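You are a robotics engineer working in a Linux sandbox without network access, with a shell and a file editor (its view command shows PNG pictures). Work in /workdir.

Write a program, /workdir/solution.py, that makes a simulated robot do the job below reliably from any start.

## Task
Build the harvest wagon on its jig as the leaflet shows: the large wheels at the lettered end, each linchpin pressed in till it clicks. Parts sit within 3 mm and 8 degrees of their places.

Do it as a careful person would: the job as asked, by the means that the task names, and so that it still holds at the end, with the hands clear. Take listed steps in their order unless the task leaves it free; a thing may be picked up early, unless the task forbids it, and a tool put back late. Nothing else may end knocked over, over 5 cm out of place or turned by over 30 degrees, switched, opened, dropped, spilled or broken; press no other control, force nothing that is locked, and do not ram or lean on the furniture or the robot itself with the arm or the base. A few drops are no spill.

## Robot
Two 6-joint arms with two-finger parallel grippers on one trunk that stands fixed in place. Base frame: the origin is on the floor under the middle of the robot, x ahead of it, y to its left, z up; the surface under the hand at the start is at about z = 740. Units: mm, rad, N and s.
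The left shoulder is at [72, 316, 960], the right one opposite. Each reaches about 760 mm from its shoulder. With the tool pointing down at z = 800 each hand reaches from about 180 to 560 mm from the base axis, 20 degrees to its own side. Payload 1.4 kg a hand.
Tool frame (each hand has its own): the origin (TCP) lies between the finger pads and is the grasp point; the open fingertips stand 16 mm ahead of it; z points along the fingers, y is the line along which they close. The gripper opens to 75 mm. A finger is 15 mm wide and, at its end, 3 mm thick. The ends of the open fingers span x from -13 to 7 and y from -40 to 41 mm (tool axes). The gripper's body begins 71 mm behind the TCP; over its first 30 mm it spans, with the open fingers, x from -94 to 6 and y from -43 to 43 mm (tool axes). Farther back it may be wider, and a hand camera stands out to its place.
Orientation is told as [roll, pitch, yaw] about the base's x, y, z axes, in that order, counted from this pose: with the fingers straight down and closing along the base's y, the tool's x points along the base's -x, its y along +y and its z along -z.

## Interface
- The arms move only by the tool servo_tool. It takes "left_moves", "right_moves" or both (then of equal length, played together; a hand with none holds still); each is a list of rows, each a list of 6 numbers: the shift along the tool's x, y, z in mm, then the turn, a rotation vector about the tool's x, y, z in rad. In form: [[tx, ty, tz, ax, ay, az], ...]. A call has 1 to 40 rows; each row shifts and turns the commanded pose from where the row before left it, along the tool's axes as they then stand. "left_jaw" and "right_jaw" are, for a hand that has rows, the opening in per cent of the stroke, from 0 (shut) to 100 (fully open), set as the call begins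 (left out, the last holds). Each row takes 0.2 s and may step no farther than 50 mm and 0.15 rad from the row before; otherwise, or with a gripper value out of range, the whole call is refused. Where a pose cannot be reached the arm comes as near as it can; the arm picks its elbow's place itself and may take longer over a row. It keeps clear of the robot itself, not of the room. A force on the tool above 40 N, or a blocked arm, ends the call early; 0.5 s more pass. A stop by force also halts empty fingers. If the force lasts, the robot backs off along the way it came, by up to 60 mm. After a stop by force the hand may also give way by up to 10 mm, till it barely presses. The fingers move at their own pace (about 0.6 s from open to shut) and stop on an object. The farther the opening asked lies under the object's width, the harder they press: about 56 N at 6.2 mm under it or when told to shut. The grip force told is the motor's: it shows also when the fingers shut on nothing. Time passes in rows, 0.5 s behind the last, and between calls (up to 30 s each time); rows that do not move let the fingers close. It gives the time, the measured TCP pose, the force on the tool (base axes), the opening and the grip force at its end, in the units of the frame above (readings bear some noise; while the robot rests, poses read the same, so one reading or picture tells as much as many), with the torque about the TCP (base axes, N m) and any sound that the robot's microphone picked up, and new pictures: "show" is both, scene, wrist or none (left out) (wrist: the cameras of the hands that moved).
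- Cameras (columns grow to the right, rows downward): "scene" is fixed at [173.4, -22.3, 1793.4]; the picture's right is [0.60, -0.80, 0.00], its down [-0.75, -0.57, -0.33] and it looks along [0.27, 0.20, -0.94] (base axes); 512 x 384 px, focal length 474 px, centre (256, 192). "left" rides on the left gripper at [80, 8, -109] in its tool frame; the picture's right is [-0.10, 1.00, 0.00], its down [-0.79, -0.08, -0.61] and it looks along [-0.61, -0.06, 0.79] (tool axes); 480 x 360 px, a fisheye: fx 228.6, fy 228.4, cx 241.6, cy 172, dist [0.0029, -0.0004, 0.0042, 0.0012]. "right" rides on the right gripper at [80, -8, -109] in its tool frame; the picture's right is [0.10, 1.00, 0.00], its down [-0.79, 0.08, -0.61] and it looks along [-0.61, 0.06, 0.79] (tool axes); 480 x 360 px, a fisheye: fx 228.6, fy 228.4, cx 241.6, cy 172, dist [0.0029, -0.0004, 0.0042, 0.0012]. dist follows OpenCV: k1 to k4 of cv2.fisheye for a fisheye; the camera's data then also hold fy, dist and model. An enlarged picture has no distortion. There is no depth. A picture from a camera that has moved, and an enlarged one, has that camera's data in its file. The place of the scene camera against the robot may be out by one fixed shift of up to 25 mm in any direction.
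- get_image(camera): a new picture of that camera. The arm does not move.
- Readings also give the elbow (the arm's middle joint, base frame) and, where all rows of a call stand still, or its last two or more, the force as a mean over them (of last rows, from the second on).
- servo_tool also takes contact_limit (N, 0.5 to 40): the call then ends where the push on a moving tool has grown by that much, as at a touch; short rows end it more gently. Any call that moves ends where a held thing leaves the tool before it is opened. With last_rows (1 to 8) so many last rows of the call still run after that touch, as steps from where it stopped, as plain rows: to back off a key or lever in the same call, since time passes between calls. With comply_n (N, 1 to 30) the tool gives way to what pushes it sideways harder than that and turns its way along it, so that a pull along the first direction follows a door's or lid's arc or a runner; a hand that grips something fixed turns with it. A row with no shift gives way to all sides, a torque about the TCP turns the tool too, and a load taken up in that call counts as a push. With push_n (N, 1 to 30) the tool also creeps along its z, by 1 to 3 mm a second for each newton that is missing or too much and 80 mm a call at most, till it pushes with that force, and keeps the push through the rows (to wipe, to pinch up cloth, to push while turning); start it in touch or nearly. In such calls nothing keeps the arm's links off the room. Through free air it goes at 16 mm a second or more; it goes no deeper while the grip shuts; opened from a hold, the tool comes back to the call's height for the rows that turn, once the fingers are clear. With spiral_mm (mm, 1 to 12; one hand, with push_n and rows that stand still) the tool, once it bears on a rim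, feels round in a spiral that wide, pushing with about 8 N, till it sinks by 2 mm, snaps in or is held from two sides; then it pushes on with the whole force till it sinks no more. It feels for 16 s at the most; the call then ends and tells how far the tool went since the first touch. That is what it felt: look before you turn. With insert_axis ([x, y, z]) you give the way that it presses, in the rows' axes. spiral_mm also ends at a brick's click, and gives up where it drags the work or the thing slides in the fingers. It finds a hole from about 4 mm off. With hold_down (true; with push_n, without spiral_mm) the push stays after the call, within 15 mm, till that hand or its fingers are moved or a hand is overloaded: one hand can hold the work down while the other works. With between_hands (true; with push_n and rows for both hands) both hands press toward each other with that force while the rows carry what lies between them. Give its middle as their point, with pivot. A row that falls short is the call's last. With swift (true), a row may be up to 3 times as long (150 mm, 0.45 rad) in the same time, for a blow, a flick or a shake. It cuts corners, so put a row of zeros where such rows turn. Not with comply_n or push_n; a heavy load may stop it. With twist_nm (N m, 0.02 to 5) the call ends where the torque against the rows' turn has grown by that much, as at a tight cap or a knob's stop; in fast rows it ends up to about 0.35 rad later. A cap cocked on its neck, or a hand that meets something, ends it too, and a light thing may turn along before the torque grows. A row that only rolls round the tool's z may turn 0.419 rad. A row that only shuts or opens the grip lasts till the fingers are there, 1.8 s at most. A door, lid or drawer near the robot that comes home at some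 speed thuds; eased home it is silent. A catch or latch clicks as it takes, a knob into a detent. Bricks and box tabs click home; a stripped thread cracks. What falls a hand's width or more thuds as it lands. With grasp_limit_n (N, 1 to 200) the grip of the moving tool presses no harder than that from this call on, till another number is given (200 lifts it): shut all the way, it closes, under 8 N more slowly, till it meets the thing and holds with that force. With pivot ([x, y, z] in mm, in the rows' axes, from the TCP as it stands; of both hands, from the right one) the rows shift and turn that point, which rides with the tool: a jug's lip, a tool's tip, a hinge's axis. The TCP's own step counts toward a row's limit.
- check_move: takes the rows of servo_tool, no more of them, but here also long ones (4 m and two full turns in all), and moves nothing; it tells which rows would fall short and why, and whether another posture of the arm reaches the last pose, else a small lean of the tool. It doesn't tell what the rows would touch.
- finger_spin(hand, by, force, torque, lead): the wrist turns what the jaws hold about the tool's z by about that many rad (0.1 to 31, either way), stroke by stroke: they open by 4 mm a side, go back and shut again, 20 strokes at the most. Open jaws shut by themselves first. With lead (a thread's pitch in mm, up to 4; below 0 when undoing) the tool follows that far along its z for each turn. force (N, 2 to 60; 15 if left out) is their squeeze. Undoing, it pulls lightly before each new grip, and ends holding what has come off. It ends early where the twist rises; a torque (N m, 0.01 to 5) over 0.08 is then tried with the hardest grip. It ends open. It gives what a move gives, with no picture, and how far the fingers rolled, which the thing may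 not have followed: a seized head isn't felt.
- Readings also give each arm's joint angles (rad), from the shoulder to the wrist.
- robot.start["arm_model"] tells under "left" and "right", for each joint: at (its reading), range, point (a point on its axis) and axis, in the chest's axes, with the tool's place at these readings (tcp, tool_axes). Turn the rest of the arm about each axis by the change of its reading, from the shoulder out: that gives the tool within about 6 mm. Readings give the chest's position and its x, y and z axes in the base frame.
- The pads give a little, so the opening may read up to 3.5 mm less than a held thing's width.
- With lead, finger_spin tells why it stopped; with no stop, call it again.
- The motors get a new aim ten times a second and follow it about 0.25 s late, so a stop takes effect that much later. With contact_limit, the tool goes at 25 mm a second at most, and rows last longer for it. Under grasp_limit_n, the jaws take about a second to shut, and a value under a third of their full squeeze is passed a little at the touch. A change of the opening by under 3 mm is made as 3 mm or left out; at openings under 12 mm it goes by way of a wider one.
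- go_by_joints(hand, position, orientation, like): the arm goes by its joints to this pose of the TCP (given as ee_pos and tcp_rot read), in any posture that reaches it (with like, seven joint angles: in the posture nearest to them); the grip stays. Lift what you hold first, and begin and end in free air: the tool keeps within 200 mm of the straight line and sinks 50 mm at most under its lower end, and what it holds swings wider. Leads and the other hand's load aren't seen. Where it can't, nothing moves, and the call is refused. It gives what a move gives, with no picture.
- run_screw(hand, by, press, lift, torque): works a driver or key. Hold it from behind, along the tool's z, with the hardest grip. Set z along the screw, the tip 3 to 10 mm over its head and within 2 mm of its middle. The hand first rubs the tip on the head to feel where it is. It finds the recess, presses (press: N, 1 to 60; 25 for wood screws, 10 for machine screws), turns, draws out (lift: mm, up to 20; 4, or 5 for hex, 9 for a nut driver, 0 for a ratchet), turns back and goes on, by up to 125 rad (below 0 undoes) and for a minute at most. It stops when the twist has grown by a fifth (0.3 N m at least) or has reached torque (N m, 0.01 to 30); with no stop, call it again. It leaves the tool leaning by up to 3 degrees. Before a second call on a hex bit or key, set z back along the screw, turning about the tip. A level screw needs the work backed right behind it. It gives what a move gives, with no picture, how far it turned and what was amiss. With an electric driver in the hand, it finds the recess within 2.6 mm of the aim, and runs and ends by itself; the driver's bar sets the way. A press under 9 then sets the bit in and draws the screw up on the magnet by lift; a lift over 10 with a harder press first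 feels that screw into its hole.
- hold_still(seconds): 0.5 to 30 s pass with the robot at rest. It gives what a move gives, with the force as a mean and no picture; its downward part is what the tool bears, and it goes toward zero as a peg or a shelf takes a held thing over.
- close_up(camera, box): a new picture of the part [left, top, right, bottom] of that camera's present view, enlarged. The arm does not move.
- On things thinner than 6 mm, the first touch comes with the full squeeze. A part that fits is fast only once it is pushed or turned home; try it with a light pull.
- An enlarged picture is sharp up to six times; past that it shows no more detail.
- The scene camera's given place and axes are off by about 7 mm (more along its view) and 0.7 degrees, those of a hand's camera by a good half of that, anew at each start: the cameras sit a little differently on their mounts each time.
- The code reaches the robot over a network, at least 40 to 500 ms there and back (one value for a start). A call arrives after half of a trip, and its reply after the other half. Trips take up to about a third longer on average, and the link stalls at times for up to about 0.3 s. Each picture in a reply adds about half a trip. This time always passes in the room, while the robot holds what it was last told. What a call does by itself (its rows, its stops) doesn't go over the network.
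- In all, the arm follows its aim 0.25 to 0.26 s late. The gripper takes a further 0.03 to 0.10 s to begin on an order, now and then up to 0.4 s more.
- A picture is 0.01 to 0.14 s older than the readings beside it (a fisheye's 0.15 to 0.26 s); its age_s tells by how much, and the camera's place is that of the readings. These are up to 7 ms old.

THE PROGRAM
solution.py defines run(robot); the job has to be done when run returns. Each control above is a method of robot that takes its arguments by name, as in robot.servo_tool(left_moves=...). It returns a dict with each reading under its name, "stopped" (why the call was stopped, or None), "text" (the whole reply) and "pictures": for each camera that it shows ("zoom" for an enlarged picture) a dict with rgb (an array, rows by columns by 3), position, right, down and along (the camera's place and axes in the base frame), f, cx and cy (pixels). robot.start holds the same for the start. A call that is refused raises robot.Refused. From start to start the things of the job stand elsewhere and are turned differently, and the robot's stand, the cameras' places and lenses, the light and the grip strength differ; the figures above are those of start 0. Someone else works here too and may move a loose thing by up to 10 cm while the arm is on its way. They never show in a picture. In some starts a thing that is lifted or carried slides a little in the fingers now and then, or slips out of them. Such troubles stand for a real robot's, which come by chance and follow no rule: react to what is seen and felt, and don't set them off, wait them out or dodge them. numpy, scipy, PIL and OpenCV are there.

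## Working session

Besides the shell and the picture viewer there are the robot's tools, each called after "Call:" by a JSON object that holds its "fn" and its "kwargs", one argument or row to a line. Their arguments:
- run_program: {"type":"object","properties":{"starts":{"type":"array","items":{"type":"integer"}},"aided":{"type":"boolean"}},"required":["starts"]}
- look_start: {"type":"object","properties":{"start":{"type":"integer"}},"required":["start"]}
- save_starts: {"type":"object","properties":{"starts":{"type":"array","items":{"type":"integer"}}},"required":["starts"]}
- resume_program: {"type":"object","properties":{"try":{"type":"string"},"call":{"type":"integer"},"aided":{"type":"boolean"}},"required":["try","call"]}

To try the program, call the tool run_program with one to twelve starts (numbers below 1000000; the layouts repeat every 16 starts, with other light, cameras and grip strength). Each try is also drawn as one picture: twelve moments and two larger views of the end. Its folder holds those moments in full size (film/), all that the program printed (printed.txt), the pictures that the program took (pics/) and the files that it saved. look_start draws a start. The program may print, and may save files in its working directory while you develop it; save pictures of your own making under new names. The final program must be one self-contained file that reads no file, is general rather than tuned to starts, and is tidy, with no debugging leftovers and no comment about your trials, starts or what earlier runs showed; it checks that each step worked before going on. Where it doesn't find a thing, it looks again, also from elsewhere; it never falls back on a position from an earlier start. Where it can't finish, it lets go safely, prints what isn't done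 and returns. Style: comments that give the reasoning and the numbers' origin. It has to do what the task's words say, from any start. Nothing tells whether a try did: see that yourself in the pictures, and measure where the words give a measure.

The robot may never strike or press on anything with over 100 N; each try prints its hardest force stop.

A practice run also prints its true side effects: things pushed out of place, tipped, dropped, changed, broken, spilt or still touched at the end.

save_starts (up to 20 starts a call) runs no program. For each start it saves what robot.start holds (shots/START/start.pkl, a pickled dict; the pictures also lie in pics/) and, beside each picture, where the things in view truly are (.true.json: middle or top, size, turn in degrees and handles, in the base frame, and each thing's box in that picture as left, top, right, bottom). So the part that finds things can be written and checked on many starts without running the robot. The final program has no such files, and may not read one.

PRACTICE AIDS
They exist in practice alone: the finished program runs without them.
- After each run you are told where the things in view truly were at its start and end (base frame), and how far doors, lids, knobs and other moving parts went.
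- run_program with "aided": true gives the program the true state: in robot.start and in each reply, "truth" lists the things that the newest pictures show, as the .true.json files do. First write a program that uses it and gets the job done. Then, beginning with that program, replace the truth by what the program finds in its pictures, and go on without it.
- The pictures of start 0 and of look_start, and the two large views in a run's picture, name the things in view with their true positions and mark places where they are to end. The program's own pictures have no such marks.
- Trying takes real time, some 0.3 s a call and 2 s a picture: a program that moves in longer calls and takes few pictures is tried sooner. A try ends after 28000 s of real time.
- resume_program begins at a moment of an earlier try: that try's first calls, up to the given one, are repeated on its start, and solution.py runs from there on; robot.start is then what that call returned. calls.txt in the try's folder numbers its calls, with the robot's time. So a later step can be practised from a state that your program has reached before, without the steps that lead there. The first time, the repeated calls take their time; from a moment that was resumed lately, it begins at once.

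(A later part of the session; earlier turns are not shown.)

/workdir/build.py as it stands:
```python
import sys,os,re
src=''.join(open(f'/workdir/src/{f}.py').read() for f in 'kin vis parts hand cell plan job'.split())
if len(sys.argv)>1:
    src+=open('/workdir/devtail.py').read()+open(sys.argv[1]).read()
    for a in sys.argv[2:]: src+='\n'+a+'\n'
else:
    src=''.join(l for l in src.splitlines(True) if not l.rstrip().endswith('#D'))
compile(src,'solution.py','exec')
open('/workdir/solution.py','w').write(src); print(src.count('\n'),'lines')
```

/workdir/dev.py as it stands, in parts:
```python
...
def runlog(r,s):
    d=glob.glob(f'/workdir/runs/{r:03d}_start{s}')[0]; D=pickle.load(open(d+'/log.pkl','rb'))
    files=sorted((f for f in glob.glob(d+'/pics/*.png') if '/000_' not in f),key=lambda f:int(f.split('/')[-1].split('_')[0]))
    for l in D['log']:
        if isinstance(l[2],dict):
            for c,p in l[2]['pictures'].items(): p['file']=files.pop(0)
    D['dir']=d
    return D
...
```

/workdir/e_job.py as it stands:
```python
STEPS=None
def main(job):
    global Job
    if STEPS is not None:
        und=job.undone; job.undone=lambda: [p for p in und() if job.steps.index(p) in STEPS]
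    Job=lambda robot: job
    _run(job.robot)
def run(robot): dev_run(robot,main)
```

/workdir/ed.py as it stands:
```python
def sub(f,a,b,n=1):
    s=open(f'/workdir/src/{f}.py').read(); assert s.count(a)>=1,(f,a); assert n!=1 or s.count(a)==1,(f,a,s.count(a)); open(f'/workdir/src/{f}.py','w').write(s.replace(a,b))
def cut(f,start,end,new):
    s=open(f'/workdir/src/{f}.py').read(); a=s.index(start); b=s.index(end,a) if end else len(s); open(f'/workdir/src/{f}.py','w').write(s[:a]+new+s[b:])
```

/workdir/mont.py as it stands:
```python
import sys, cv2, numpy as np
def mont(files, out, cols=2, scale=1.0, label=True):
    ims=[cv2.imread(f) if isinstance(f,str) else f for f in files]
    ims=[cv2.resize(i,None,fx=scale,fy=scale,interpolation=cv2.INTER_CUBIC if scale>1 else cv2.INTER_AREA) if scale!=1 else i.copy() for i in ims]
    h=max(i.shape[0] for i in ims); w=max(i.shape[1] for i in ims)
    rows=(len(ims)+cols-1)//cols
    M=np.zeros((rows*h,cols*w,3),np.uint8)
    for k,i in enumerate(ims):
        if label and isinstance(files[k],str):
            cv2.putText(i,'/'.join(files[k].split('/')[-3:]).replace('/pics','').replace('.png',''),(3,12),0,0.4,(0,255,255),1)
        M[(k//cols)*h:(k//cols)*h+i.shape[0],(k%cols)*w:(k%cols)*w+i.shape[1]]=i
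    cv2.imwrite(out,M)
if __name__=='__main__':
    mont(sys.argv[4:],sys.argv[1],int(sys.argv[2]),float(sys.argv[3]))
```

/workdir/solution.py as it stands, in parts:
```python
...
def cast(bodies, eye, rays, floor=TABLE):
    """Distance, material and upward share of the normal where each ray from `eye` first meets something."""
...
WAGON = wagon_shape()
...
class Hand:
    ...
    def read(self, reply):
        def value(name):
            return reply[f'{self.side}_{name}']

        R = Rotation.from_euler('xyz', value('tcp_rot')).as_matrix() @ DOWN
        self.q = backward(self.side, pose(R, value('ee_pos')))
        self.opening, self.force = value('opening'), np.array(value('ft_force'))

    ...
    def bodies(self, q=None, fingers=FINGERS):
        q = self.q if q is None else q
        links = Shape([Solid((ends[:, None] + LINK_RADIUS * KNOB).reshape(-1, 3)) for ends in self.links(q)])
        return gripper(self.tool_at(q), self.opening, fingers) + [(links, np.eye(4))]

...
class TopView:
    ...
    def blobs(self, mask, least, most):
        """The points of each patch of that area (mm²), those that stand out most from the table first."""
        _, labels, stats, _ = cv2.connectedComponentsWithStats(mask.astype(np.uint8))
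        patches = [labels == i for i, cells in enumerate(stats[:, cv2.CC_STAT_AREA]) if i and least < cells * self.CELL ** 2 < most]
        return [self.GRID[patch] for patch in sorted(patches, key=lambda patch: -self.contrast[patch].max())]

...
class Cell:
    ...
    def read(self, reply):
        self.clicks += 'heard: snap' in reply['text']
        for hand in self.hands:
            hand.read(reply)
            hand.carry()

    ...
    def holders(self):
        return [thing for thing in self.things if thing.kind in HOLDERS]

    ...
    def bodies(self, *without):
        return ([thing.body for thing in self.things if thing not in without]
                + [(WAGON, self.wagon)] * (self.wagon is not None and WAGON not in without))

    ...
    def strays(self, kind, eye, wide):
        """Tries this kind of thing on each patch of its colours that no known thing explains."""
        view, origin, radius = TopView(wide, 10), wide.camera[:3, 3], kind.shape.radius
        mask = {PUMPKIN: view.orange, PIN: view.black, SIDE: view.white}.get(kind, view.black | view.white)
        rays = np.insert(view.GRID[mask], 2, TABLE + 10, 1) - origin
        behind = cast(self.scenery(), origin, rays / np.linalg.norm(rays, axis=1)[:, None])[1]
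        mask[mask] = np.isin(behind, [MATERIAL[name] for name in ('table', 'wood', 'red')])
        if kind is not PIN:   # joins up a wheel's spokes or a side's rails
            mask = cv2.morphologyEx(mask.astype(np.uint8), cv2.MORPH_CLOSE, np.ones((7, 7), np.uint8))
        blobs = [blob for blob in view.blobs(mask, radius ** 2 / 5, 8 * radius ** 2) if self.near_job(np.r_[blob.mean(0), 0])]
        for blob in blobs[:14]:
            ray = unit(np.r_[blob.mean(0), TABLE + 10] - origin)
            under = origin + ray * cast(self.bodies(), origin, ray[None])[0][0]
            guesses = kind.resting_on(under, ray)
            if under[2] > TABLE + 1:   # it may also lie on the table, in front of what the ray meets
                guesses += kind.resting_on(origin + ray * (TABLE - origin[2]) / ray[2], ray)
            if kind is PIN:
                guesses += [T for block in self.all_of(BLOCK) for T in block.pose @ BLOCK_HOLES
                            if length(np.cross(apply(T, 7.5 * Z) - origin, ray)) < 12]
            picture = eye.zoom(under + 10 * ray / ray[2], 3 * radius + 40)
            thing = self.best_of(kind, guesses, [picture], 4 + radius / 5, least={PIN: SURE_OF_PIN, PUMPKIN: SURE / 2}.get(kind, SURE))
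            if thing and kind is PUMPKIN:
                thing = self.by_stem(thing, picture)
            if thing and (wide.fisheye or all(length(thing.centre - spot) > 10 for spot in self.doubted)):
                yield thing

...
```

Call:
{"fn": "run_program", "kwargs": {
  "starts": [134,137,140,128,130,132]
}}

```text
start 134: the program ran to its end; ended at 1370 s after 643 calls; force stops 0; side effects: none; picture: runs/039_start134/film.png
truly, at the start (base frame, mm): large wheel middle [331.0, 103.0, 775.0], turned -174.0 degrees; small wheel middle [441.0, 114.0, 769.0], turned 6.0 degrees; stake side middle [383.0, 169.0, 769.0], turned -84.0 degrees; large wheel middle [324.0, -194.0, 775.0], turned -178.0 degrees; small wheel middle [434.0, -190.0, 769.0], turned 2.0 degrees; stake side middle [384.0, -252.0, 769.0], turned -88.0 degrees; wagon pumpkin middle [591.0, -276.0, 766.0], turned -6.0 degrees; linchpin middle [230.0, 120.0, 745.0], turned 28.0 degrees; linchpin middle [231.0, 79.0, 745.0], turned 137.0 degrees; linchpin middle [216.0, -92.0, 745.0], turned 137.0 degrees; linchpin middle [246.0, -161.0, 745.0], turned 35.0 degrees; linchpin block middle [270.0, -30.0, 748.0], turned -90.0 degrees; wagon bed middle [457.0, -30.0, 805.0], turned -90.0 degrees; wheel rack middle [386.0, 139.0, 748.0], turned -84.0 degrees; brown kit box right front ear middle [269.0, -571.0, 741.0], turned to -0.0 degrees (shut 90.0, open 0.0); brown kit box inner wall middle [380.0, -518.0, 741.0], turned to 0.0 degrees (shut 90.0, open 0.0)
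truly, at the end (base frame, mm): large wheel middle [368.0, 29.0, 775.0], turned -180.0 degrees; small wheel middle [492.0, 28.0, 769.0], turned 0.0 degrees; stake side middle [430.0, 7.0, 821.0], turned -90.0 degrees; large wheel middle [368.0, -89.0, 775.0], turned -180.0 degrees; small wheel middle [492.0, -88.0, 769.0], turned 0.0 degrees; stake side middle [431.0, -67.0, 821.0], turned -90.0 degrees; wagon pumpkin middle [431.0, -29.0, 834.0], turned -135.0 degrees; linchpin middle [368.0, 46.0, 782.0], turned -28.0 degrees; linchpin middle [493.0, -106.0, 776.0], turned 7.0 degrees; linchpin middle [369.0, -107.0, 782.0], turned 10.0 degrees; linchpin middle [492.0, 47.0, 776.0], turned -54.0 degrees; brown kit box inner wall middle [380.0, -518.0, 741.0], turned to 0.0 degrees (shut 90.0, open 0.0); brown kit box wall top middle [380.0, -545.0, 741.0], turned to -0.0 degrees (shut 90.0, open 0.0); brown kit box right front ear middle [269.0, -571.0, 741.0], turned to -0.0 degrees (shut 90.0, open 0.0); brown kit box front wall middle [380.0, -573.0, 741.0], turned to -0.0 degrees (shut 90.0, open 0.0); wheel rack middle [386.0, 139.0, 748.0], turned -84.0 degrees
truly, parts that move: brown kit box right front ear turns from 90 (shut) to 0 (open) degrees: -0 at the start, -0 to -0 on the way, -0 at the end; brown kit box inner wall turns from 90 (shut) to 0 (open) degrees: 0 at the start, 0 to 0 on the way, 0 at the end; brown kit box wall top turns from 90 (shut) to 0 (open) degrees: -0 at the start, -0 to -0 on the way, -0 at the end; brown kit box front wall turns from 90 (shut) to 0 (open) degrees: -0 at the start, -0 to -0 on the way, -0 at the end; brown kit box left front ear turns from 90 (shut) to 0 (open) degrees: -0 at the start, -0 to -0 on the way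, -0 at the end
pumpkin: stopped in row 5 (right hand): the held thing left the tool; the commanded pose is now the measured one
The wagon is built.

start 137: the program ran to its end; ended at 1183 s after 558 calls; force stops 0; side effects: none; picture: runs/039_start137/film.png
truly, at the start (base frame, mm): large wheel middle [468.0, 234.0, 775.0], turned 173.0 degrees; small wheel middle [577.0, 222.0, 769.0], turned -7.0 degrees; stake side middle [532.0, 287.0, 769.0], turned -97.0 degrees; large wheel middle [389.0, -66.0, 775.0], turned 172.0 degrees; small wheel middle [498.0, -82.0, 769.0], turned -8.0 degrees; stake side middle [438.0, -134.0, 769.0], turned -98.0 degrees; wagon pumpkin middle [610.0, -155.0, 766.0], turned -173.0 degrees; linchpin middle [316.0, 224.0, 745.0], turned 47.0 degrees; linchpin middle [366.0, 261.0, 745.0], turned -129.0 degrees; linchpin middle [261.0, 26.0, 745.0], turned 169.0 degrees; linchpin middle [288.0, -73.0, 745.0], turned -131.0 degrees; brown kit box right front ear middle [319.0, -471.0, 741.0], turned to -0.0 degrees (shut 90.0, open 0.0); brown kit box inner wall middle [430.0, -418.0, 741.0], turned to 0.0 degrees (shut 90.0, open 0.0); brown kit box wall top middle [430.0, -445.0, 741.0], turned to -0.0 degrees (shut 90.0, open 0.0); brown kit box front wall middle [430.0, -473.0, 741.0], turned to -0.0 degrees (shut 90.0, open 0.0); brown kit box right side middle [319.0, -578.0, 741.0], turned to 0.0 degrees (shut 90.0, open 0.0)
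truly, at the end (base frame, mm): large wheel middle [417.0, 129.0, 775.0], turned 0.0 degrees; small wheel middle [541.0, 129.0, 770.0], turned 0.0 degrees; stake side middle [479.0, 107.0, 821.0], turned -90.0 degrees; large wheel middle [417.0, 11.0, 775.0], turned -180.0 degrees; small wheel middle [541.0, 11.0, 769.0], turned 0.0 degrees; stake side middle [479.0, 33.0, 821.0], turned -90.0 degrees; wagon pumpkin middle [479.0, 71.0, 834.0], turned -144.0 degrees; linchpin middle [541.0, -7.0, 775.0], turned -57.0 degrees; linchpin middle [417.0, 146.0, 782.0], turned 105.0 degrees; linchpin middle [541.0, 146.0, 776.0], turned -171.0 degrees; linchpin middle [417.0, -7.0, 782.0], turned 39.0 degrees; brown kit box right front ear middle [319.0, -471.0, 741.0], turned to -0.0 degrees (shut 90.0, open 0.0); brown kit box inner wall middle [430.0, -418.0, 741.0], turned to 0.0 degrees (shut 90.0, open 0.0); brown kit box wall top middle [430.0, -445.0, 741.0], turned to -0.0 degrees (shut 90.0, open 0.0); brown kit box front wall middle [430.0, -473.0, 741.0], turned to -0.0 degrees (shut 90.0, open 0.0); brown kit box right side middle [319.0, -578.0, 741.0], turned to 0.0 degrees (shut 90.0, open 0.0)
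truly, parts that move: brown kit box right front ear turns from 90 (shut) to 0 (open) degrees: -0 at the start, -0 to -0 on the way, -0 at the end; brown kit box inner wall turns from 90 (shut) to 0 (open) degrees: 0 at the start, 0 to 0 on the way, 0 at the end; brown kit box wall top turns from 90 (shut) to 0 (open) degrees: -0 at the start, -0 to -0 on the way, -0 at the end; brown kit box front wall turns from 90 (shut) to 0 (open) degrees: -0 at the start, -0 to -0 on the way, -0 at the end; brown kit box right side turns from 90 (shut) to 0 (open) degrees: 0 at the start, 0 to 0 on the way, 0 at the end; brown kit box left front ear turns from 90 (shut) to 0 (open) degrees: -0 at the start, -0 to -0 on the way, -0 at the end
The wagon is built.

start 140: the program ran to its end; ended at 1278 s after 569 calls; force stops 0; side effects: none; picture: runs/039_start140/film.png
truly, at the start (base frame, mm): large wheel middle [396.0, 152.0, 775.0], turned -173.0 degrees; small wheel middle [505.0, 166.0, 769.0], turned 7.0 degrees; stake side middle [446.0, 219.0, 769.0], turned -83.0 degrees; large wheel middle [336.0, -201.0, 775.0], turned 178.0 degrees; small wheel middle [446.0, -204.0, 769.0], turned -1.0 degrees; stake side middle [393.0, -263.0, 769.0], turned -92.0 degrees; wagon pumpkin middle [560.0, -184.0, 766.0], turned 16.0 degrees; linchpin middle [301.0, 138.0, 745.0], turned 78.0 degrees; linchpin middle [224.0, 102.0, 745.0], turned -117.0 degrees; linchpin middle [232.0, -173.0, 745.0], turned 89.0 degrees; linchpin middle [308.0, 2.0, 745.0], turned -67.0 degrees; wagon bed middle [457.0, -30.0, 805.0], turned -90.0 degrees; linchpin block middle [270.0, -30.0, 748.0], turned -90.0 degrees; wheel rack middle [394.0, -233.0, 748.0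], turned -92.0 degrees; wheel rack middle [450.0, 189.0, 748.0], turned -83.0 degrees
truly, at the end (base frame, mm): large wheel middle [369.0, -89.0, 775.0], turned 0.0 degrees; small wheel middle [493.0, 28.0, 769.0], turned -180.0 degrees; stake side middle [430.0, 8.0, 821.0], turned -90.0 degrees; large wheel middle [369.0, 29.0, 775.0], turned 0.0 degrees; small wheel middle [493.0, -87.0, 770.0], turned -180.0 degrees; stake side middle [431.0, -67.0, 821.0], turned -90.0 degrees; wagon pumpkin middle [431.0, -29.0, 834.0], turned 46.0 degrees; linchpin middle [369.0, 47.0, 782.0], turned 107.0 degrees; linchpin middle [493.0, 47.0, 776.0], turned 83.0 degrees; linchpin middle [369.0, -106.0, 782.0], turned -87.0 degrees; linchpin middle [493.0, -106.0, 776.0], turned 20.0 degrees; brown kit box right front ear middle [269.0, -571.0, 741.0], turned to -0.0 degrees (shut 90.0, open 0.0); brown kit box inner wall middle [380.0, -518.0, 741.0], turned to 0.0 degrees (shut 90.0, open 0.0); brown kit box wall top middle [380.0, -545.0, 741.0], turned to -0.0 degrees (shut 90.0, open 0.0); brown kit box front wall middle [380.0, -573.0, 741.0], turned to -0.0 degrees (shut 90.0, open 0.0); wheel rack middle [450.0, 190.0, 748.0], turned -83.0 degrees
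truly, parts that move: brown kit box inner wall turns from 90 (shut) to 0 (open) degrees: 0 at the start, 0 to 0 on the way, 0 at the end; brown kit box right front ear turns from 90 (shut) to 0 (open) degrees: -0 at the start, -0 to -0 on the way, -0 at the end; brown kit box wall top turns from 90 (shut) to 0 (open) degrees: -0 at the start, -0 to -0 on the way, -0 at the end; brown kit box front wall turns from 90 (shut) to 0 (open) degrees: -0 at the start, -0 to -0 on the way, -0 at the end
rear left linchpin: the linchpin is not where it was
front left wheel: the front left wheel is not home
The wagon is built.

start 128: the program ran to its end; ended at 1325 s after 514 calls; force stops 0; side effects: none; picture: runs/039_start128/film.png
truly, at the start (base frame, mm): large wheel middle [469.0, 406.0, 775.0], turned 160.0 degrees; small wheel middle [572.0, 368.0, 769.0], turned -20.0 degrees; stake side middle [544.0, 442.0, 769.0], turned -110.0 degrees; large wheel middle [410.0, 33.0, 775.0], turned 178.0 degrees; small wheel middle [520.0, 30.0, 769.0], turned -2.0 degrees; stake side middle [466.0, -29.0, 769.0], turned -92.0 degrees; wagon pumpkin middle [507.0, -170.0, 766.0], turned -131.0 degrees; linchpin middle [299.0, 202.0, 757.0], turned -98.0 degrees; linchpin middle [436.0, 300.0, 745.0], turned -118.0 degrees; linchpin middle [351.0, 225.0, 745.0], turned -82.0 degrees; linchpin middle [321.0, 61.0, 745.0], turned 103.0 degrees; brown kit box right front ear middle [319.0, -371.0, 741.0], turned to -0.0 degrees (shut 90.0, open 0.0); brown kit box right side middle [319.0, -478.0, 741.0], turned to 0.0 degrees (shut 90.0, open 0.0); brown kit box front wall middle [430.0, -373.0, 741.0], turned to -0.0 degrees (shut 90.0, open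 0.0); brown kit box wall top middle [430.0, -345.0, 741.0], turned to -0.0 degrees (shut 90.0, open 0.0); brown kit box inner wall middle [430.0, -318.0, 741.0], turned to 0.0 degrees (shut 90.0, open 0.0)
truly, at the end (base frame, mm): large wheel middle [418.0, 228.0, 775.0], turned 180.0 degrees; small wheel middle [541.0, 228.0, 769.0], turned 0.0 degrees; stake side middle [479.0, 206.0, 821.0], turned -90.0 degrees; large wheel middle [417.0, 112.0, 775.0], turned 0.0 degrees; small wheel middle [541.0, 112.0, 769.0], turned 0.0 degrees; stake side middle [480.0, 132.0, 821.0], turned -90.0 degrees; wagon pumpkin middle [480.0, 170.0, 834.0], turned -81.0 degrees; linchpin middle [417.0, 246.0, 782.0], turned -67.0 degrees; linchpin middle [541.0, 246.0, 776.0], turned 113.0 degrees; linchpin middle [417.0, 93.0, 782.0], turned -127.0 degrees; linchpin middle [541.0, 93.0, 776.0], turned -82.0 degrees; brown kit box right front ear middle [319.0, -371.0, 741.0], turned to -0.0 degrees (shut 90.0, open 0.0); brown kit box inner wall middle [430.0, -318.0, 741.0], turned to 0.0 degrees (shut 90.0, open 0.0); brown kit box wall top middle [430.0, -345.0, 741.0], turned to -0.0 degrees (shut 90.0, open 0.0); brown kit box front wall middle [430.0, -373.0, 741.0], turned to -0.0 degrees (shut 90.0, open 0.0); brown kit box right side middle [319.0, -478.0, 741.0], turned to 0.0 degrees (shut 90.0, open 0.0)
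truly, parts that move: brown kit box right front ear turns from 90 (shut) to 0 (open) degrees: -0 at the start, -0 to -0 on the way, -0 at the end; brown kit box right side turns from 90 (shut) to 0 (open) degrees: 0 at the start, 0 to 0 on the way, 0 at the end; brown kit box front wall turns from 90 (shut) to 0 (open) degrees: -0 at the start, -0 to -0 on the way, -0 at the end; brown kit box wall top turns from 90 (shut) to 0 (open) degrees: -0 at the start, -0 to -0 on the way, -0 at the end; brown kit box inner wall turns from 90 (shut) to 0 (open) degrees: 0 at the start, 0 to 0 on the way, 0 at the end; brown kit box left front ear turns from 90 (shut) to 0 (open) degrees: -0 at the start, -0 to -0 on the way, -0 at the end
The wagon is built.

start 130: the program ran to its end; ended at 2046 s after 931 calls; force stops 0; side effects: none; picture: runs/039_start130/film.png
truly, at the start (base frame, mm): large wheel middle [462.0, 351.0, 775.0], turned -159.0 degrees; small wheel middle [565.0, 390.0, 769.0], turned 20.0 degrees; stake side middle [495.0, 428.0, 769.0], turned -70.0 degrees; large wheel middle [301.0, 22.0, 775.0], turned -174.0 degrees; small wheel middle [410.0, 33.0, 769.0], turned 6.0 degrees; stake side middle [365.0, -32.0, 769.0], turned -84.0 degrees; wagon pumpkin middle [521.0, -4.0, 766.0], turned -106.0 degrees; linchpin middle [231.0, 244.0, 745.0], turned 91.0 degrees; linchpin middle [210.0, 164.0, 745.0], turned -17.0 degrees; linchpin middle [245.0, 108.0, 745.0], turned -175.0 degrees; brown kit box inner wall middle [380.0, -318.0, 741.0], turned to 0.0 degrees (shut 90.0, open 0.0); brown kit box wall top middle [380.0, -345.0, 741.0], turned to -0.0 degrees (shut 90.0, open 0.0); brown kit box front wall middle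 [380.0, -373.0, 741.0], turned to -0.0 degrees (shut 90.0, open 0.0); brown kit box left front ear middle [491.0, -371.0, 741.0], turned to -0.0 degrees (shut 90.0, open 0.0); brown kit box right front ear middle [269.0, -371.0, 741.0], turned to -0.0 degrees (shut 90.0, open 0.0); brown kit box middle [380.0, -478.0, 741.0], turned 180.0 degrees
truly, at the end (base frame, mm): large wheel middle [366.0, 228.0, 775.0], turned 1.0 degrees; small wheel middle [490.0, 230.0, 769.0], turned 1.0 degrees; stake side middle [428.0, 207.0, 821.0], turned -89.0 degrees; large wheel middle [367.0, 111.0, 775.0], turned -179.0 degrees; small wheel middle [491.0, 112.0, 769.0], turned 1.0 degrees; stake side middle [429.0, 133.0, 821.0], turned -89.0 degrees; wagon pumpkin middle [429.0, 170.0, 834.0], turned -105.0 degrees; linchpin middle [490.0, 247.0, 776.0], turned -107.0 degrees; linchpin middle [366.0, 246.0, 782.0], turned 124.0 degrees; linchpin middle [491.0, 94.0, 776.0], turned -63.0 degrees; linchpin middle [367.0, 93.0, 782.0], turned -92.0 degrees; brown kit box right front ear middle [269.0, -371.0, 741.0], turned to -0.0 degrees (shut 90.0, open 0.0); brown kit box inner wall middle [380.0, -318.0, 741.0], turned to 0.0 degrees (shut 90.0, open 0.0); brown kit box wall top middle [380.0, -345.0, 741.0], turned to -0.0 degrees (shut 90.0, open 0.0); brown kit box front wall middle [380.0, -373.0, 741.0], turned to -0.0 degrees (shut 90.0, open 0.0); brown kit box right side middle [269.0, -478.0, 741.0], turned to 0.0 degrees (shut 90.0, open 0.0)
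truly, parts that move: brown kit box inner wall turns from 90 (shut) to 0 (open) degrees: 0 at the start, 0 to 0 on the way, 0 at the end; brown kit box wall top turns from 90 (shut) to 0 (open) degrees: -0 at the start, -0 to -0 on the way, -0 at the end; brown kit box front wall turns from 90 (shut) to 0 (open) degrees: -0 at the start, -0 to -0 on the way, -0 at the end; brown kit box left front ear turns from 90 (shut) to 0 (open) degrees: -0 at the start, -0 to -0 on the way, -0 at the end; brown kit box right front ear turns from 90 (shut) to 0 (open) degrees: -0 at the start, -0 to -0 on the way, -0 at the end; brown kit box right side turns from 90 (shut) to 0 (open) degrees: 0 at the start, 0 to 0 on the way, 0 at the end
rear right linchpin: the linchpin is not where it was
rear right linchpin: the linchpin has to be taken anew
rear right linchpin: the linchpin has to be taken anew
front left linchpin: the front left wheel has slid out
front right linchpin: no linchpin can be found and reached
The wagon is built.

start 132: the program ran to its end; ended at 1546 s after 720 calls; force stops 0; side effects: none; picture: runs/039_start132/film.png
truly, at the start (base frame, mm): large wheel middle [514.0, 443.0, 775.0], turned -160.0 degrees; small wheel middle [618.0, 480.0, 769.0], turned 19.0 degrees; stake side middle [549.0, 519.0, 769.0], turned -70.0 degrees; large wheel middle [426.0, 132.0, 775.0], turned 176.0 degrees; small wheel middle [536.0, 125.0, 769.0], turned -3.0 degrees; stake side middle [481.0, 68.0, 769.0], turned -94.0 degrees; wagon pumpkin middle [479.0, -38.0, 766.0], turned -89.0 degrees; linchpin middle [320.0, 292.0, 757.0], turned -90.0 degrees; linchpin middle [392.0, 416.0, 745.0], turned -149.0 degrees; linchpin middle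 [285.0, 201.0, 745.0], turned -123.0 degrees; linchpin middle [283.0, 135.0, 745.0], turned -106.0 degrees; brown kit box front wall middle [430.0, -273.0, 741.0], turned to -0.0 degrees (shut 90.0, open 0.0); brown kit box wall top middle [430.0, -245.0, 741.0], turned to -0.0 degrees (shut 90.0, open 0.0); brown kit box middle [430.0, -378.0, 741.0], turned 180.0 degrees; brown kit box right front ear middle [319.0, -271.0, 741.0], turned to -0.0 degrees (shut 90.0, open 0.0); brown kit box inner wall middle [430.0, -218.0, 741.0], turned to 0.0 degrees (shut 90.0, open 0.0)
truly, at the end (base frame, mm): large wheel middle [417.0, 329.0, 775.0], turned 0.0 degrees; small wheel middle [542.0, 213.0, 770.0], turned 0.0 degrees; stake side middle [480.0, 233.0, 821.0], turned -89.0 degrees; large wheel middle [418.0, 211.0, 775.0], turned 0.0 degrees; small wheel middle [542.0, 328.0, 769.0], turned 0.0 degrees; stake side middle [480.0, 307.0, 821.0], turned -90.0 degrees; wagon pumpkin middle [480.0, 271.0, 834.0], turned -61.0 degrees; linchpin middle [417.0, 346.0, 782.0], turned -65.0 degrees; linchpin middle [541.0, 347.0, 776.0], turned 61.0 degrees; linchpin middle [542.0, 194.0, 776.0], turned 173.0 degrees; linchpin middle [418.0, 193.0, 782.0], turned -156.0 degrees; brown kit box right front ear middle [319.0, -271.0, 741.0], turned to -0.0 degrees (shut 90.0, open 0.0); brown kit box right side middle [319.0, -378.0, 741.0], turned to 0.0 degrees (shut 90.0, open 0.0); brown kit box front wall middle [430.0, -273.0, 741.0], turned to -0.0 degrees (shut 90.0, open 0.0); brown kit box wall top middle [430.0, -245.0, 741.0], turned to -0.0 degrees (shut 90.0, open 0.0); brown kit box middle [430.0, -378.0, 741.0], turned 180.0 degrees
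truly, parts that move: brown kit box front wall turns from 90 (shut) to 0 (open) degrees: -0 at the start, -0 to -0 on the way, -0 at the end; brown kit box wall top turns from 90 (shut) to 0 (open) degrees: -0 at the start, -0 to -0 on the way, -0 at the end; brown kit box right front ear turns from 90 (shut) to 0 (open) degrees: -0 at the start, -0 to -0 on the way, -0 at the end; brown kit box inner wall turns from 90 (shut) to 0 (open) degrees: 0 at the start, 0 to 0 on the way, 0 at the end; brown kit box right side turns from 90 (shut) to 0 (open) degrees: 0 at the start, 0 to 0 on the way, 0 at the end; brown kit box left front ear turns from 90 (shut) to 0 (open) degrees: -0 at the start, -0 to -0 on the way, -0 at the end
front right linchpin: the front right wheel has slid out
The wagon is built.
```

```bash
cd /workdir; for s in 134 137 140 128 130 132; do echo "== $s"; grep -h "TROUBLE\|NOT IN\|wheel short\|drag\|lay down\|real " runs/039_start$s/dev.txt | cut -c1-130 | awk '/NOT IN/{n++;next} /wheel short/{w=w" "$NF;next} {print} END{print "NOT IN:",n," wheel short:",w}'; done
```

```text
== 134
[535 1161s] TROUBLE pumpkin stopped in row 5 (right hand): the held thing left the tool; the commanded pose is now the measured on
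[643 1370s] real 1592 cpu 202 pictures 307
NOT IN: 1  wheel short:  -0.09 0.16 0.21 -0.2
== 137
[558 1182s] real 1453 cpu 129 pictures 260
NOT IN:   wheel short:  1.35 0.18 0.65 2.52
== 140
[127 290s] TROUBLE rear left linchpin the linchpin is not where it was
[295 663s] TROUBLE front left wheel the front left wheel is not home
[569 1276s] real 1597 cpu 227 pictures 290
NOT IN: 1  wheel short:  1.32 0.44 0.96 -0.28
== 128
[514 1322s] real 1439 cpu 118 pictures 249
NOT IN:   wheel short:  2.77 0.37 2.35 -0.02
== 130
[238 457s] TROUBLE rear right linchpin the linchpin is not where it was
[282 538s] lay down [258.42  63.45 745.96]
[286 570s] TROUBLE rear right linchpin the linchpin has to be taken anew
[320 646s] lay down [233.64  88.66 745.49]
[324 674s] TROUBLE rear right linchpin the linchpin has to be taken anew
[470 1011s] drag pin block [-14.14  14.14   0.     0.     0.     0.  ]
[554 1229s] TROUBLE front left linchpin the front left wheel has slid out
[569 1252s] lay down [ 281.68 -136.76  746.85]
[689 1571s] TROUBLE front right linchpin no linchpin can be found and reached
[931 2044s] real 2188 cpu 326 pictures 522
NOT IN: 2  wheel short:  1.71 0.03 6.45 -0.26 0.72
== 132
[491 1054s] TROUBLE front right linchpin the front right wheel has slid out
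[505 1076s] lay down [281.86 -23.21 745.48]
[720 1545s] real 1792 cpu 147 pictures 331
NOT IN: 2  wheel short:  0.87 0.54 0.91 3.52 0.28
```

View /workdir/runs/039_start130/film.png

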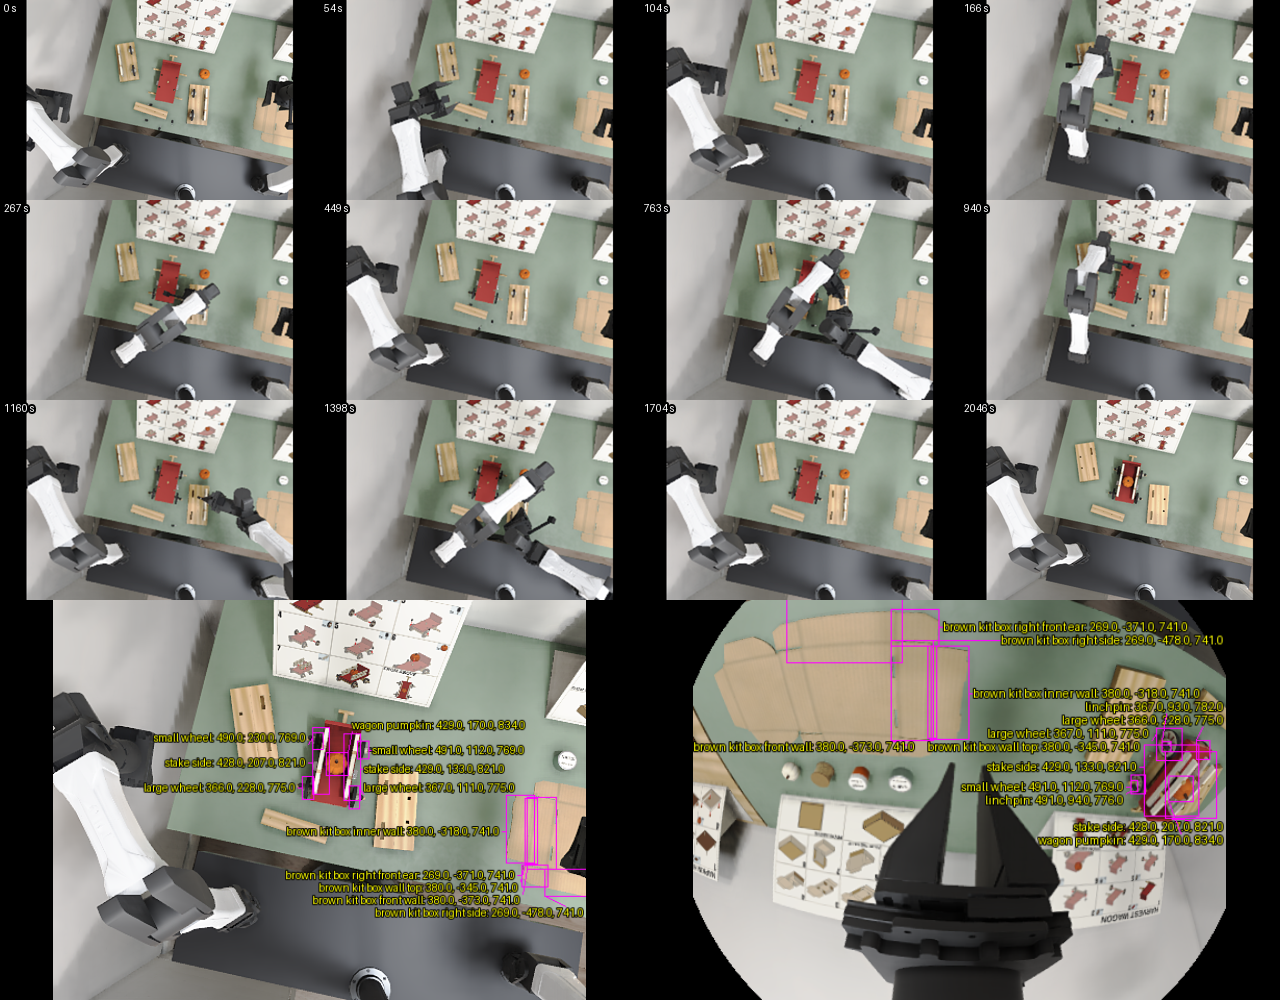

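```bash
cd /workdir; sed -n '/===== rear right linchpin/,/===== front left wheel/p' runs/039_start130/dev.txt | grep -v "settle\|fit WAGON\|review" | cut -c1-165 | head -48; echo ...; sed -n '/===== front left wheel/,/===== front left linchpin/p' runs/039_start130/dev.txt | grep  "miss\|stroke\|look_at\|====\|insert" | cut -c1-165;  sed -n '/===== front right linchpin/,/===== pumpkin/p' runs/039_start130/dev.txt | grep  "pick\|search\|TROUB\|drag\|look_at" | cut -c1-165
```

```text
[234 420s] ===== rear right linchpin
[234 420s] pick linchpin [561.07 371.93 794.69] left lean 30.0 [-0. -0. -9.] 3.2
[238 457s]   fit PIN look_at pics [238] agree 0.34 n 15/48 move [-9.56  3.46 -1.81] [-0.04  0.04  0.71] sd [2.73 2.59 2.27]
[238 457s] TROUBLE rear right linchpin the linchpin is not where it was
[272 480s] pick linchpin [243.87 107.2  745.47] left lean 0.0 [0. 0. 1.] 28
[275 523s]   fit PIN look_at pics [275] agree 0.86 n 68/84 move [ 1.28 -4.31  0.53] [0.05 0.24 1.62] sd [0.13 0.74 1.53]
[277 529s]   fit PIN look_at pics [277] agree 0.88 n 73/87 move [0.54 0.6  0.21] [-0.05  0.24  0.08] sd [0.12 0.68 1.21]
[279 535s]    at [0.57 0.04 0.06 0.   0.   0.  ]
[280 536s]    opening 26.6 28
[282 538s]   fit PIN check_grip pics [282] agree 0.89 n 58/68 move [-0.23 -0.56  0.88] [-0.7  -0.19 -0.14] sd [0.15 0.74 1.17]
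[282 538s]    grip [ 2.46 -0.28 12.12] [-0.15 -0.71  0.15]
[282 538s] lay down [258.42  63.45 745.96]
[286 570s] TROUBLE rear right linchpin the linchpin has to be taken anew
[308 585s] pick linchpin [208.94 162.66 746.06] left lean 15.0 [0.  0.  7.5] 11
[312 628s]   fit PIN look_at pics [312] agree 0.88 n 71/86 move [ 0.2  -2.3   0.87] [0.06 0.24 0.58] sd [0.24 0.24 1.53]
[314 634s]   fit PIN look_at pics [314] agree 0.95 n 79/85 move [ 0.4  -0.45  0.07] [ 0.03  0.2  -0.66] sd [0.32 0.23 1.34]
[317 643s]    at [-0.01  0.59 -1.05 -0.   -0.    0.  ]
[318 644s]    opening 9.5 11
[320 646s]   fit PIN check_grip pics [320] agree 0.80 n 35/47 move [-0.39 -0.02 -0.06] [0.22 0.69 0.14] sd [0.33 0.27 1.25]
[320 646s]    grip [ 1.83 -0.14 13.15] [ 0.04  0.72 -0.14]
[320 646s] lay down [233.64  88.66 745.49]
[324 674s] TROUBLE rear right linchpin the linchpin has to be taken anew
[345 687s] pick linchpin [258.76  66.08 745.6 ] left lean 17.0 [-0. -0. -9.] 3.2
[349 730s]   fit PIN look_at pics [349] agree 0.96 n 78/83 move [ 2.13 -3.33  1.16] [-0.05 -0.02  0.15] sd [0.45 1.05 1.32]
[351 736s]   fit PIN look_at pics [351] agree 0.95 n 72/78 move [ 0.05 -0.07 -0.17] [-0.07 -0.06 -0.09] sd [0.44 0.92 1.04]
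[354 745s]    at [-0.73 -0.56 -0.8   0.   -0.    0.  ]
[355 746s]    opening 1.7 3.2
[357 748s]   fit PIN check_grip pics [357] agree 0.89 n 47/53 move [-0.45  0.25 -0.17] [-0.26 -0.21  0.52] sd [0.62 0.99 0.93]
[357 748s]    grip [ 2.01 -0.18 13.07] [-0.13 -0.4  -0.45]
[357 748s] hand over [372.47   4.94 888.33] leans [np.float64(34.0), np.float64(42.0)] [ 0.  0. 11.] 11
[360 757s]   fit PIN check_grip pics [360] agree 0.88 n 45/51 move [ 0.12 -0.01 -0.34] [ 0.56 -0.53  0.21] sd [0.62 0.63 1.19]
[360 757s]    grip [ 1.75 -0.19 13.33] [-0.13 -1.2  -0.51]
[363 768s]   fit PIN line_up pics [363] agree 0.62 n 22/34 move [-2.52  0.29 -1.34] [-0.01  0.   -0.01] sd [1.42 1.53 2.1 ]
[366 777s]   fit PIN line_up pics [366] agree 0.96 n 29/30 move [-0.38  0.18  0.51] [-0.04  0.03 -0.01] sd [1.23 1.69 1.87]
[367 777s]   fit TIPS line_up pics [367] agree 0.85 n 11/13 move [ 0.87  0.93 -1.05] [0.03 0.23 0.05] sd [0.33 0.47 0.55]
[369 783s]   fit PIN line_up pics [369] agree 0.96 n 30/31 move [-0.13 -0.45  0.37] [-0.04  0.04 -0.02] sd [1.13 1.73 1.76]
[370 783s]   fit TIPS line_up pics [370] agree 0.83 n 10/12 move [ 0.76  0.72 -0.69] [0.01 0.18 0.03] sd [0.28 0.49 0.58]
[371 787s]    at [-0.47  0.33  0.03  0.    0.   -0.  ]
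[372 789s]    opening 9.5 11
[376 797s]   fit PIN check_grip pics [376] agree 1.00 n 26/26 move [-0.29 -0.27  0.08] [-0.66  0.13 -0.53] sd [0.8  1.24 1.1 ]
[376 797s]    grip [ 1.73  0.17 12.71] [-0.18  0.84 -0.04]
[376 797s] insert rear right linchpin right lean 14.0 q [0.75 1.05 1.   1.07 1.35 1.53]
[376 797s] steady left [46.5 30.  68. ] lean 15.0
[385 828s]    bear [46.9  29.33 69.81] force [0.6 0.5 6. ]
[391 836s]   fit PIN check_grip pics [389, 391] agree 0.95 n 81/85 move [-0.21  0.11  0.5 ] [ 0.04  0.19 -0.01] sd [0.12 0.18 0.17]
[391 836s]    grip [ 2.07  0.09 12.28] [-0.08  1.   -0.01]
[392 836s]   fit LARGE check_wheel pics [392] agree 0.97 n 189/195 move [ 0.06 -0.03 -0.  ] [-0.01  0.01 -0.04] sd [0.11 0.09 0.38]
[392 836s]    wheel short 0.03
...
[419 888s] ===== front left wheel
[422 897s]   fit SMALL look_at pics [422] agree 0.97 n 257/270 move [-2.31  3.26 -0.21] [-0.18  0.03  0.04] sd [0.11 0.19 0.47]
[425 907s]   fit SMALL look_at pics [425] agree 0.97 n 256/274 move [ 0.44 -0.13 -0.03] [ 0.01 -0.12  0.04] sd [0.1  0.19 0.36]
[429 914s] insert front left wheel left lean 0.0 q [0.08 0.85 1.43 0.9  1.59 1.62]
[436 931s]    miss [ 0.12 -0.    0.86] short 46.33 tilt [-0.27  0.08  0.16]
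[437 940s]    miss [-0.02  0.    0.63] short 35.63 tilt [ 0.74 -0.18  0.26]
[439 940s]    miss [-0.2  0.   0.3] short 36.95 tilt [ 0.79 -0.15  0.45]
[440 946s]    stroke 4 [ 9.8 -1.4 -0.9] [ 1.2  0.3 -0.5]
[442 946s]    miss [-0.11  0.    0.43] short -1.1 tilt [-0.35 -0.12  0.01]
[442 946s]    miss [-0.11  0.    0.43] short -1.1 tilt [-0.35 -0.12  0.01]
[445 951s]   fit SMALL look_at pics [445] agree 0.95 n 100/105 move [-0.71  3.35  1.  ] [ 0.09 -0.05  0.4 ] sd [0.36 1.42 1.79]
[445 951s] ===== front right wheel
[448 966s]   fit SMALL look_at pics [448] agree 0.97 n 260/267 move [2.02 0.33 0.47] [ 0.15 -0.14  0.17] sd [0.08 0.21 0.46]
[450 972s]   fit SMALL look_at pics [450] agree 0.98 n 261/270 move [-0.24 -0.63  0.06] [ 0.05 -0.23 -0.02] sd [0.07 0.2  0.36]
[454 979s] insert front right wheel left lean 15.0 q [ 0.55  0.87  1.43  0.65  1.73 -1.07]
[461 991s]    miss [-0.65  0.01 -0.43] short 46.71 tilt [-0.16 -0.13  0.22]
[462 1000s]    miss [ 0.01 -0.    0.11] short 32.71 tilt [-0.08 -0.09  0.05]
[464 1000s]    miss [-0.37  0.    0.43] short 33.32 tilt [-0.15 -0.1  -0.35]
[465 1007s]    stroke 4 [ 1.2 -1.1  0.5] [1.  0.1 0. ]
[467 1007s]    miss [ 0.12 -0.    0.66] short -0.44 tilt [ 0.95 -0.08 -0.24]
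[467 1007s]    miss [ 0.12 -0.    0.66] short -0.44 tilt [ 0.95 -0.08 -0.24]
[470 1011s]   fit SMALL look_at pics [470] agree 0.90 n 95/106 move [-1.49 -0.93  0.87] [-0.38  0.02 -0.07] sd [0.66 1.65 2.36]
[470 1011s] ===== front left linchpin
[689 1571s] TROUBLE front right linchpin no linchpin can be found and reached
[741 1609s] pick linchpin [231.95  94.34 745.52] left lean 17.0 [-0. -0. -9.] 3.2
[744 1633s]   fit PIN look_at pics [744] agree 0.93 n 74/80 move [ 1.73 -4.15  1.35] [-0.31 -0.15 -1.36] sd [0.13 1.17 1.4 ]
[746 1639s]   fit PIN look_at pics [746] agree 0.91 n 69/79 move [-0.25 -0.37 -0.18] [-0.06  0.   -0.1 ] sd [0.17 1.06 1.11]
[832 1815s]   fit PIN look_at pics [832] agree 0.97 n 31/32 move [1.46 1.6  0.72] [-0.01 -0.22  0.05] sd [0.54 2.98 2.42]
```

```bash
cd /workdir; export OMP_NUM_THREADS=1; cat > t47.py <<'E'
from ed import *
sub('cell','''            under = origin + ray * cast(self.bodies(), origin, ray[None])[0][0]
''','''            under = origin + ray * cast(floors, origin, ray[None])[0][0]
''')
sub('cell','''        for blob in blobs[:14]:
''','''        floors = [holder.body for holder in self.holders()] + [(WAGON, self.wagon)]
        for blob in blobs[:14]:
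''')
E
python3 t47.py; python3 build.py e_job.py; python3 -c "import ast;ast.parse(open('solution.py').read())"; sed -n '/\[68[0-9] /,/\[741 /p' runs/039_start130/dev.txt | grep -v "settle\|review" | cut -c1-160 | tail -12; cat > t49.py <<'E'
from dev import *
D=runlog(39,130)
for t,S in D['snaps']:
    if S['call'] in (689,) or t==6: print(t,S['call'],[(n,P[:3,3].round(1),P[:3,2].round(2)) for n,P,m in S['things'] if n in('linchpin','pin block') and not m])
E
python3 t49.py
```

```text
2267 lines
[681 1555s]   fit WAGON look_in pics [680, 681] agree 0.94 n 333/378 move [0.44 0.73 0.15] [-0.07 -0.    0.21] sd [0.18 0.15 0.39]
[682 1555s]   fit WAGON look_in pics [682] agree 0.97 n 88/93 move [-0.13 -0.08 -0.26] [-0.07  0.01  0.08] sd [0.63 0.58 0.79]
[683 1555s]   fit PIN check_grip pics [681, 683] agree 0.94 n 54/59 move [-0.02  0.04 -0.21] [-0.06 -0.1   0.05] sd [0.23 0.18 0.23]
[683 1555s]    grip [ 0.63 -0.13 14.44] [ 0.49 -2.63  0.  ]
[683 1555s]    miss [0.34 0.01 0.  ] short 0.6 tilt [ 0.19 -0.05 -0.19]
[686 1561s]   fit PIN look_at pics [686] agree 1.00 n 41/41 move [-1.21  0.5   0.11] [ 0.01  0.27 -0.17] sd [0.19 0.28 2.15]
[689 1571s] ===== front right linchpin
[689 1571s] TROUBLE front right linchpin no linchpin can be found and reached
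[724 1609s]   fit WAGON sight_wagon pics [724] agree 0.93 n 303/360 move [-1.72 -0.31 -0.23] [ 0.   -0.01 -0.22] sd [0.3  0.08 1.12]
[741 1609s] pick linchpin [231.95  94.34 745.52] left lean 17.0 [-0. -0. -9.] 3.2
6 689 [('pin block', array([267.6, 237.5, 740. ]), array([-0.03, -0.  ,  1.  ])), ('linchpin', array([353.4, 129.1, 746. ]), array([ 0.04,  1.  , -0.  ]))]
trouble 689 [('pin block', array([267.6, 237.5, 740. ]), array([-0.03, -0.  ,  1.  ]))]
```

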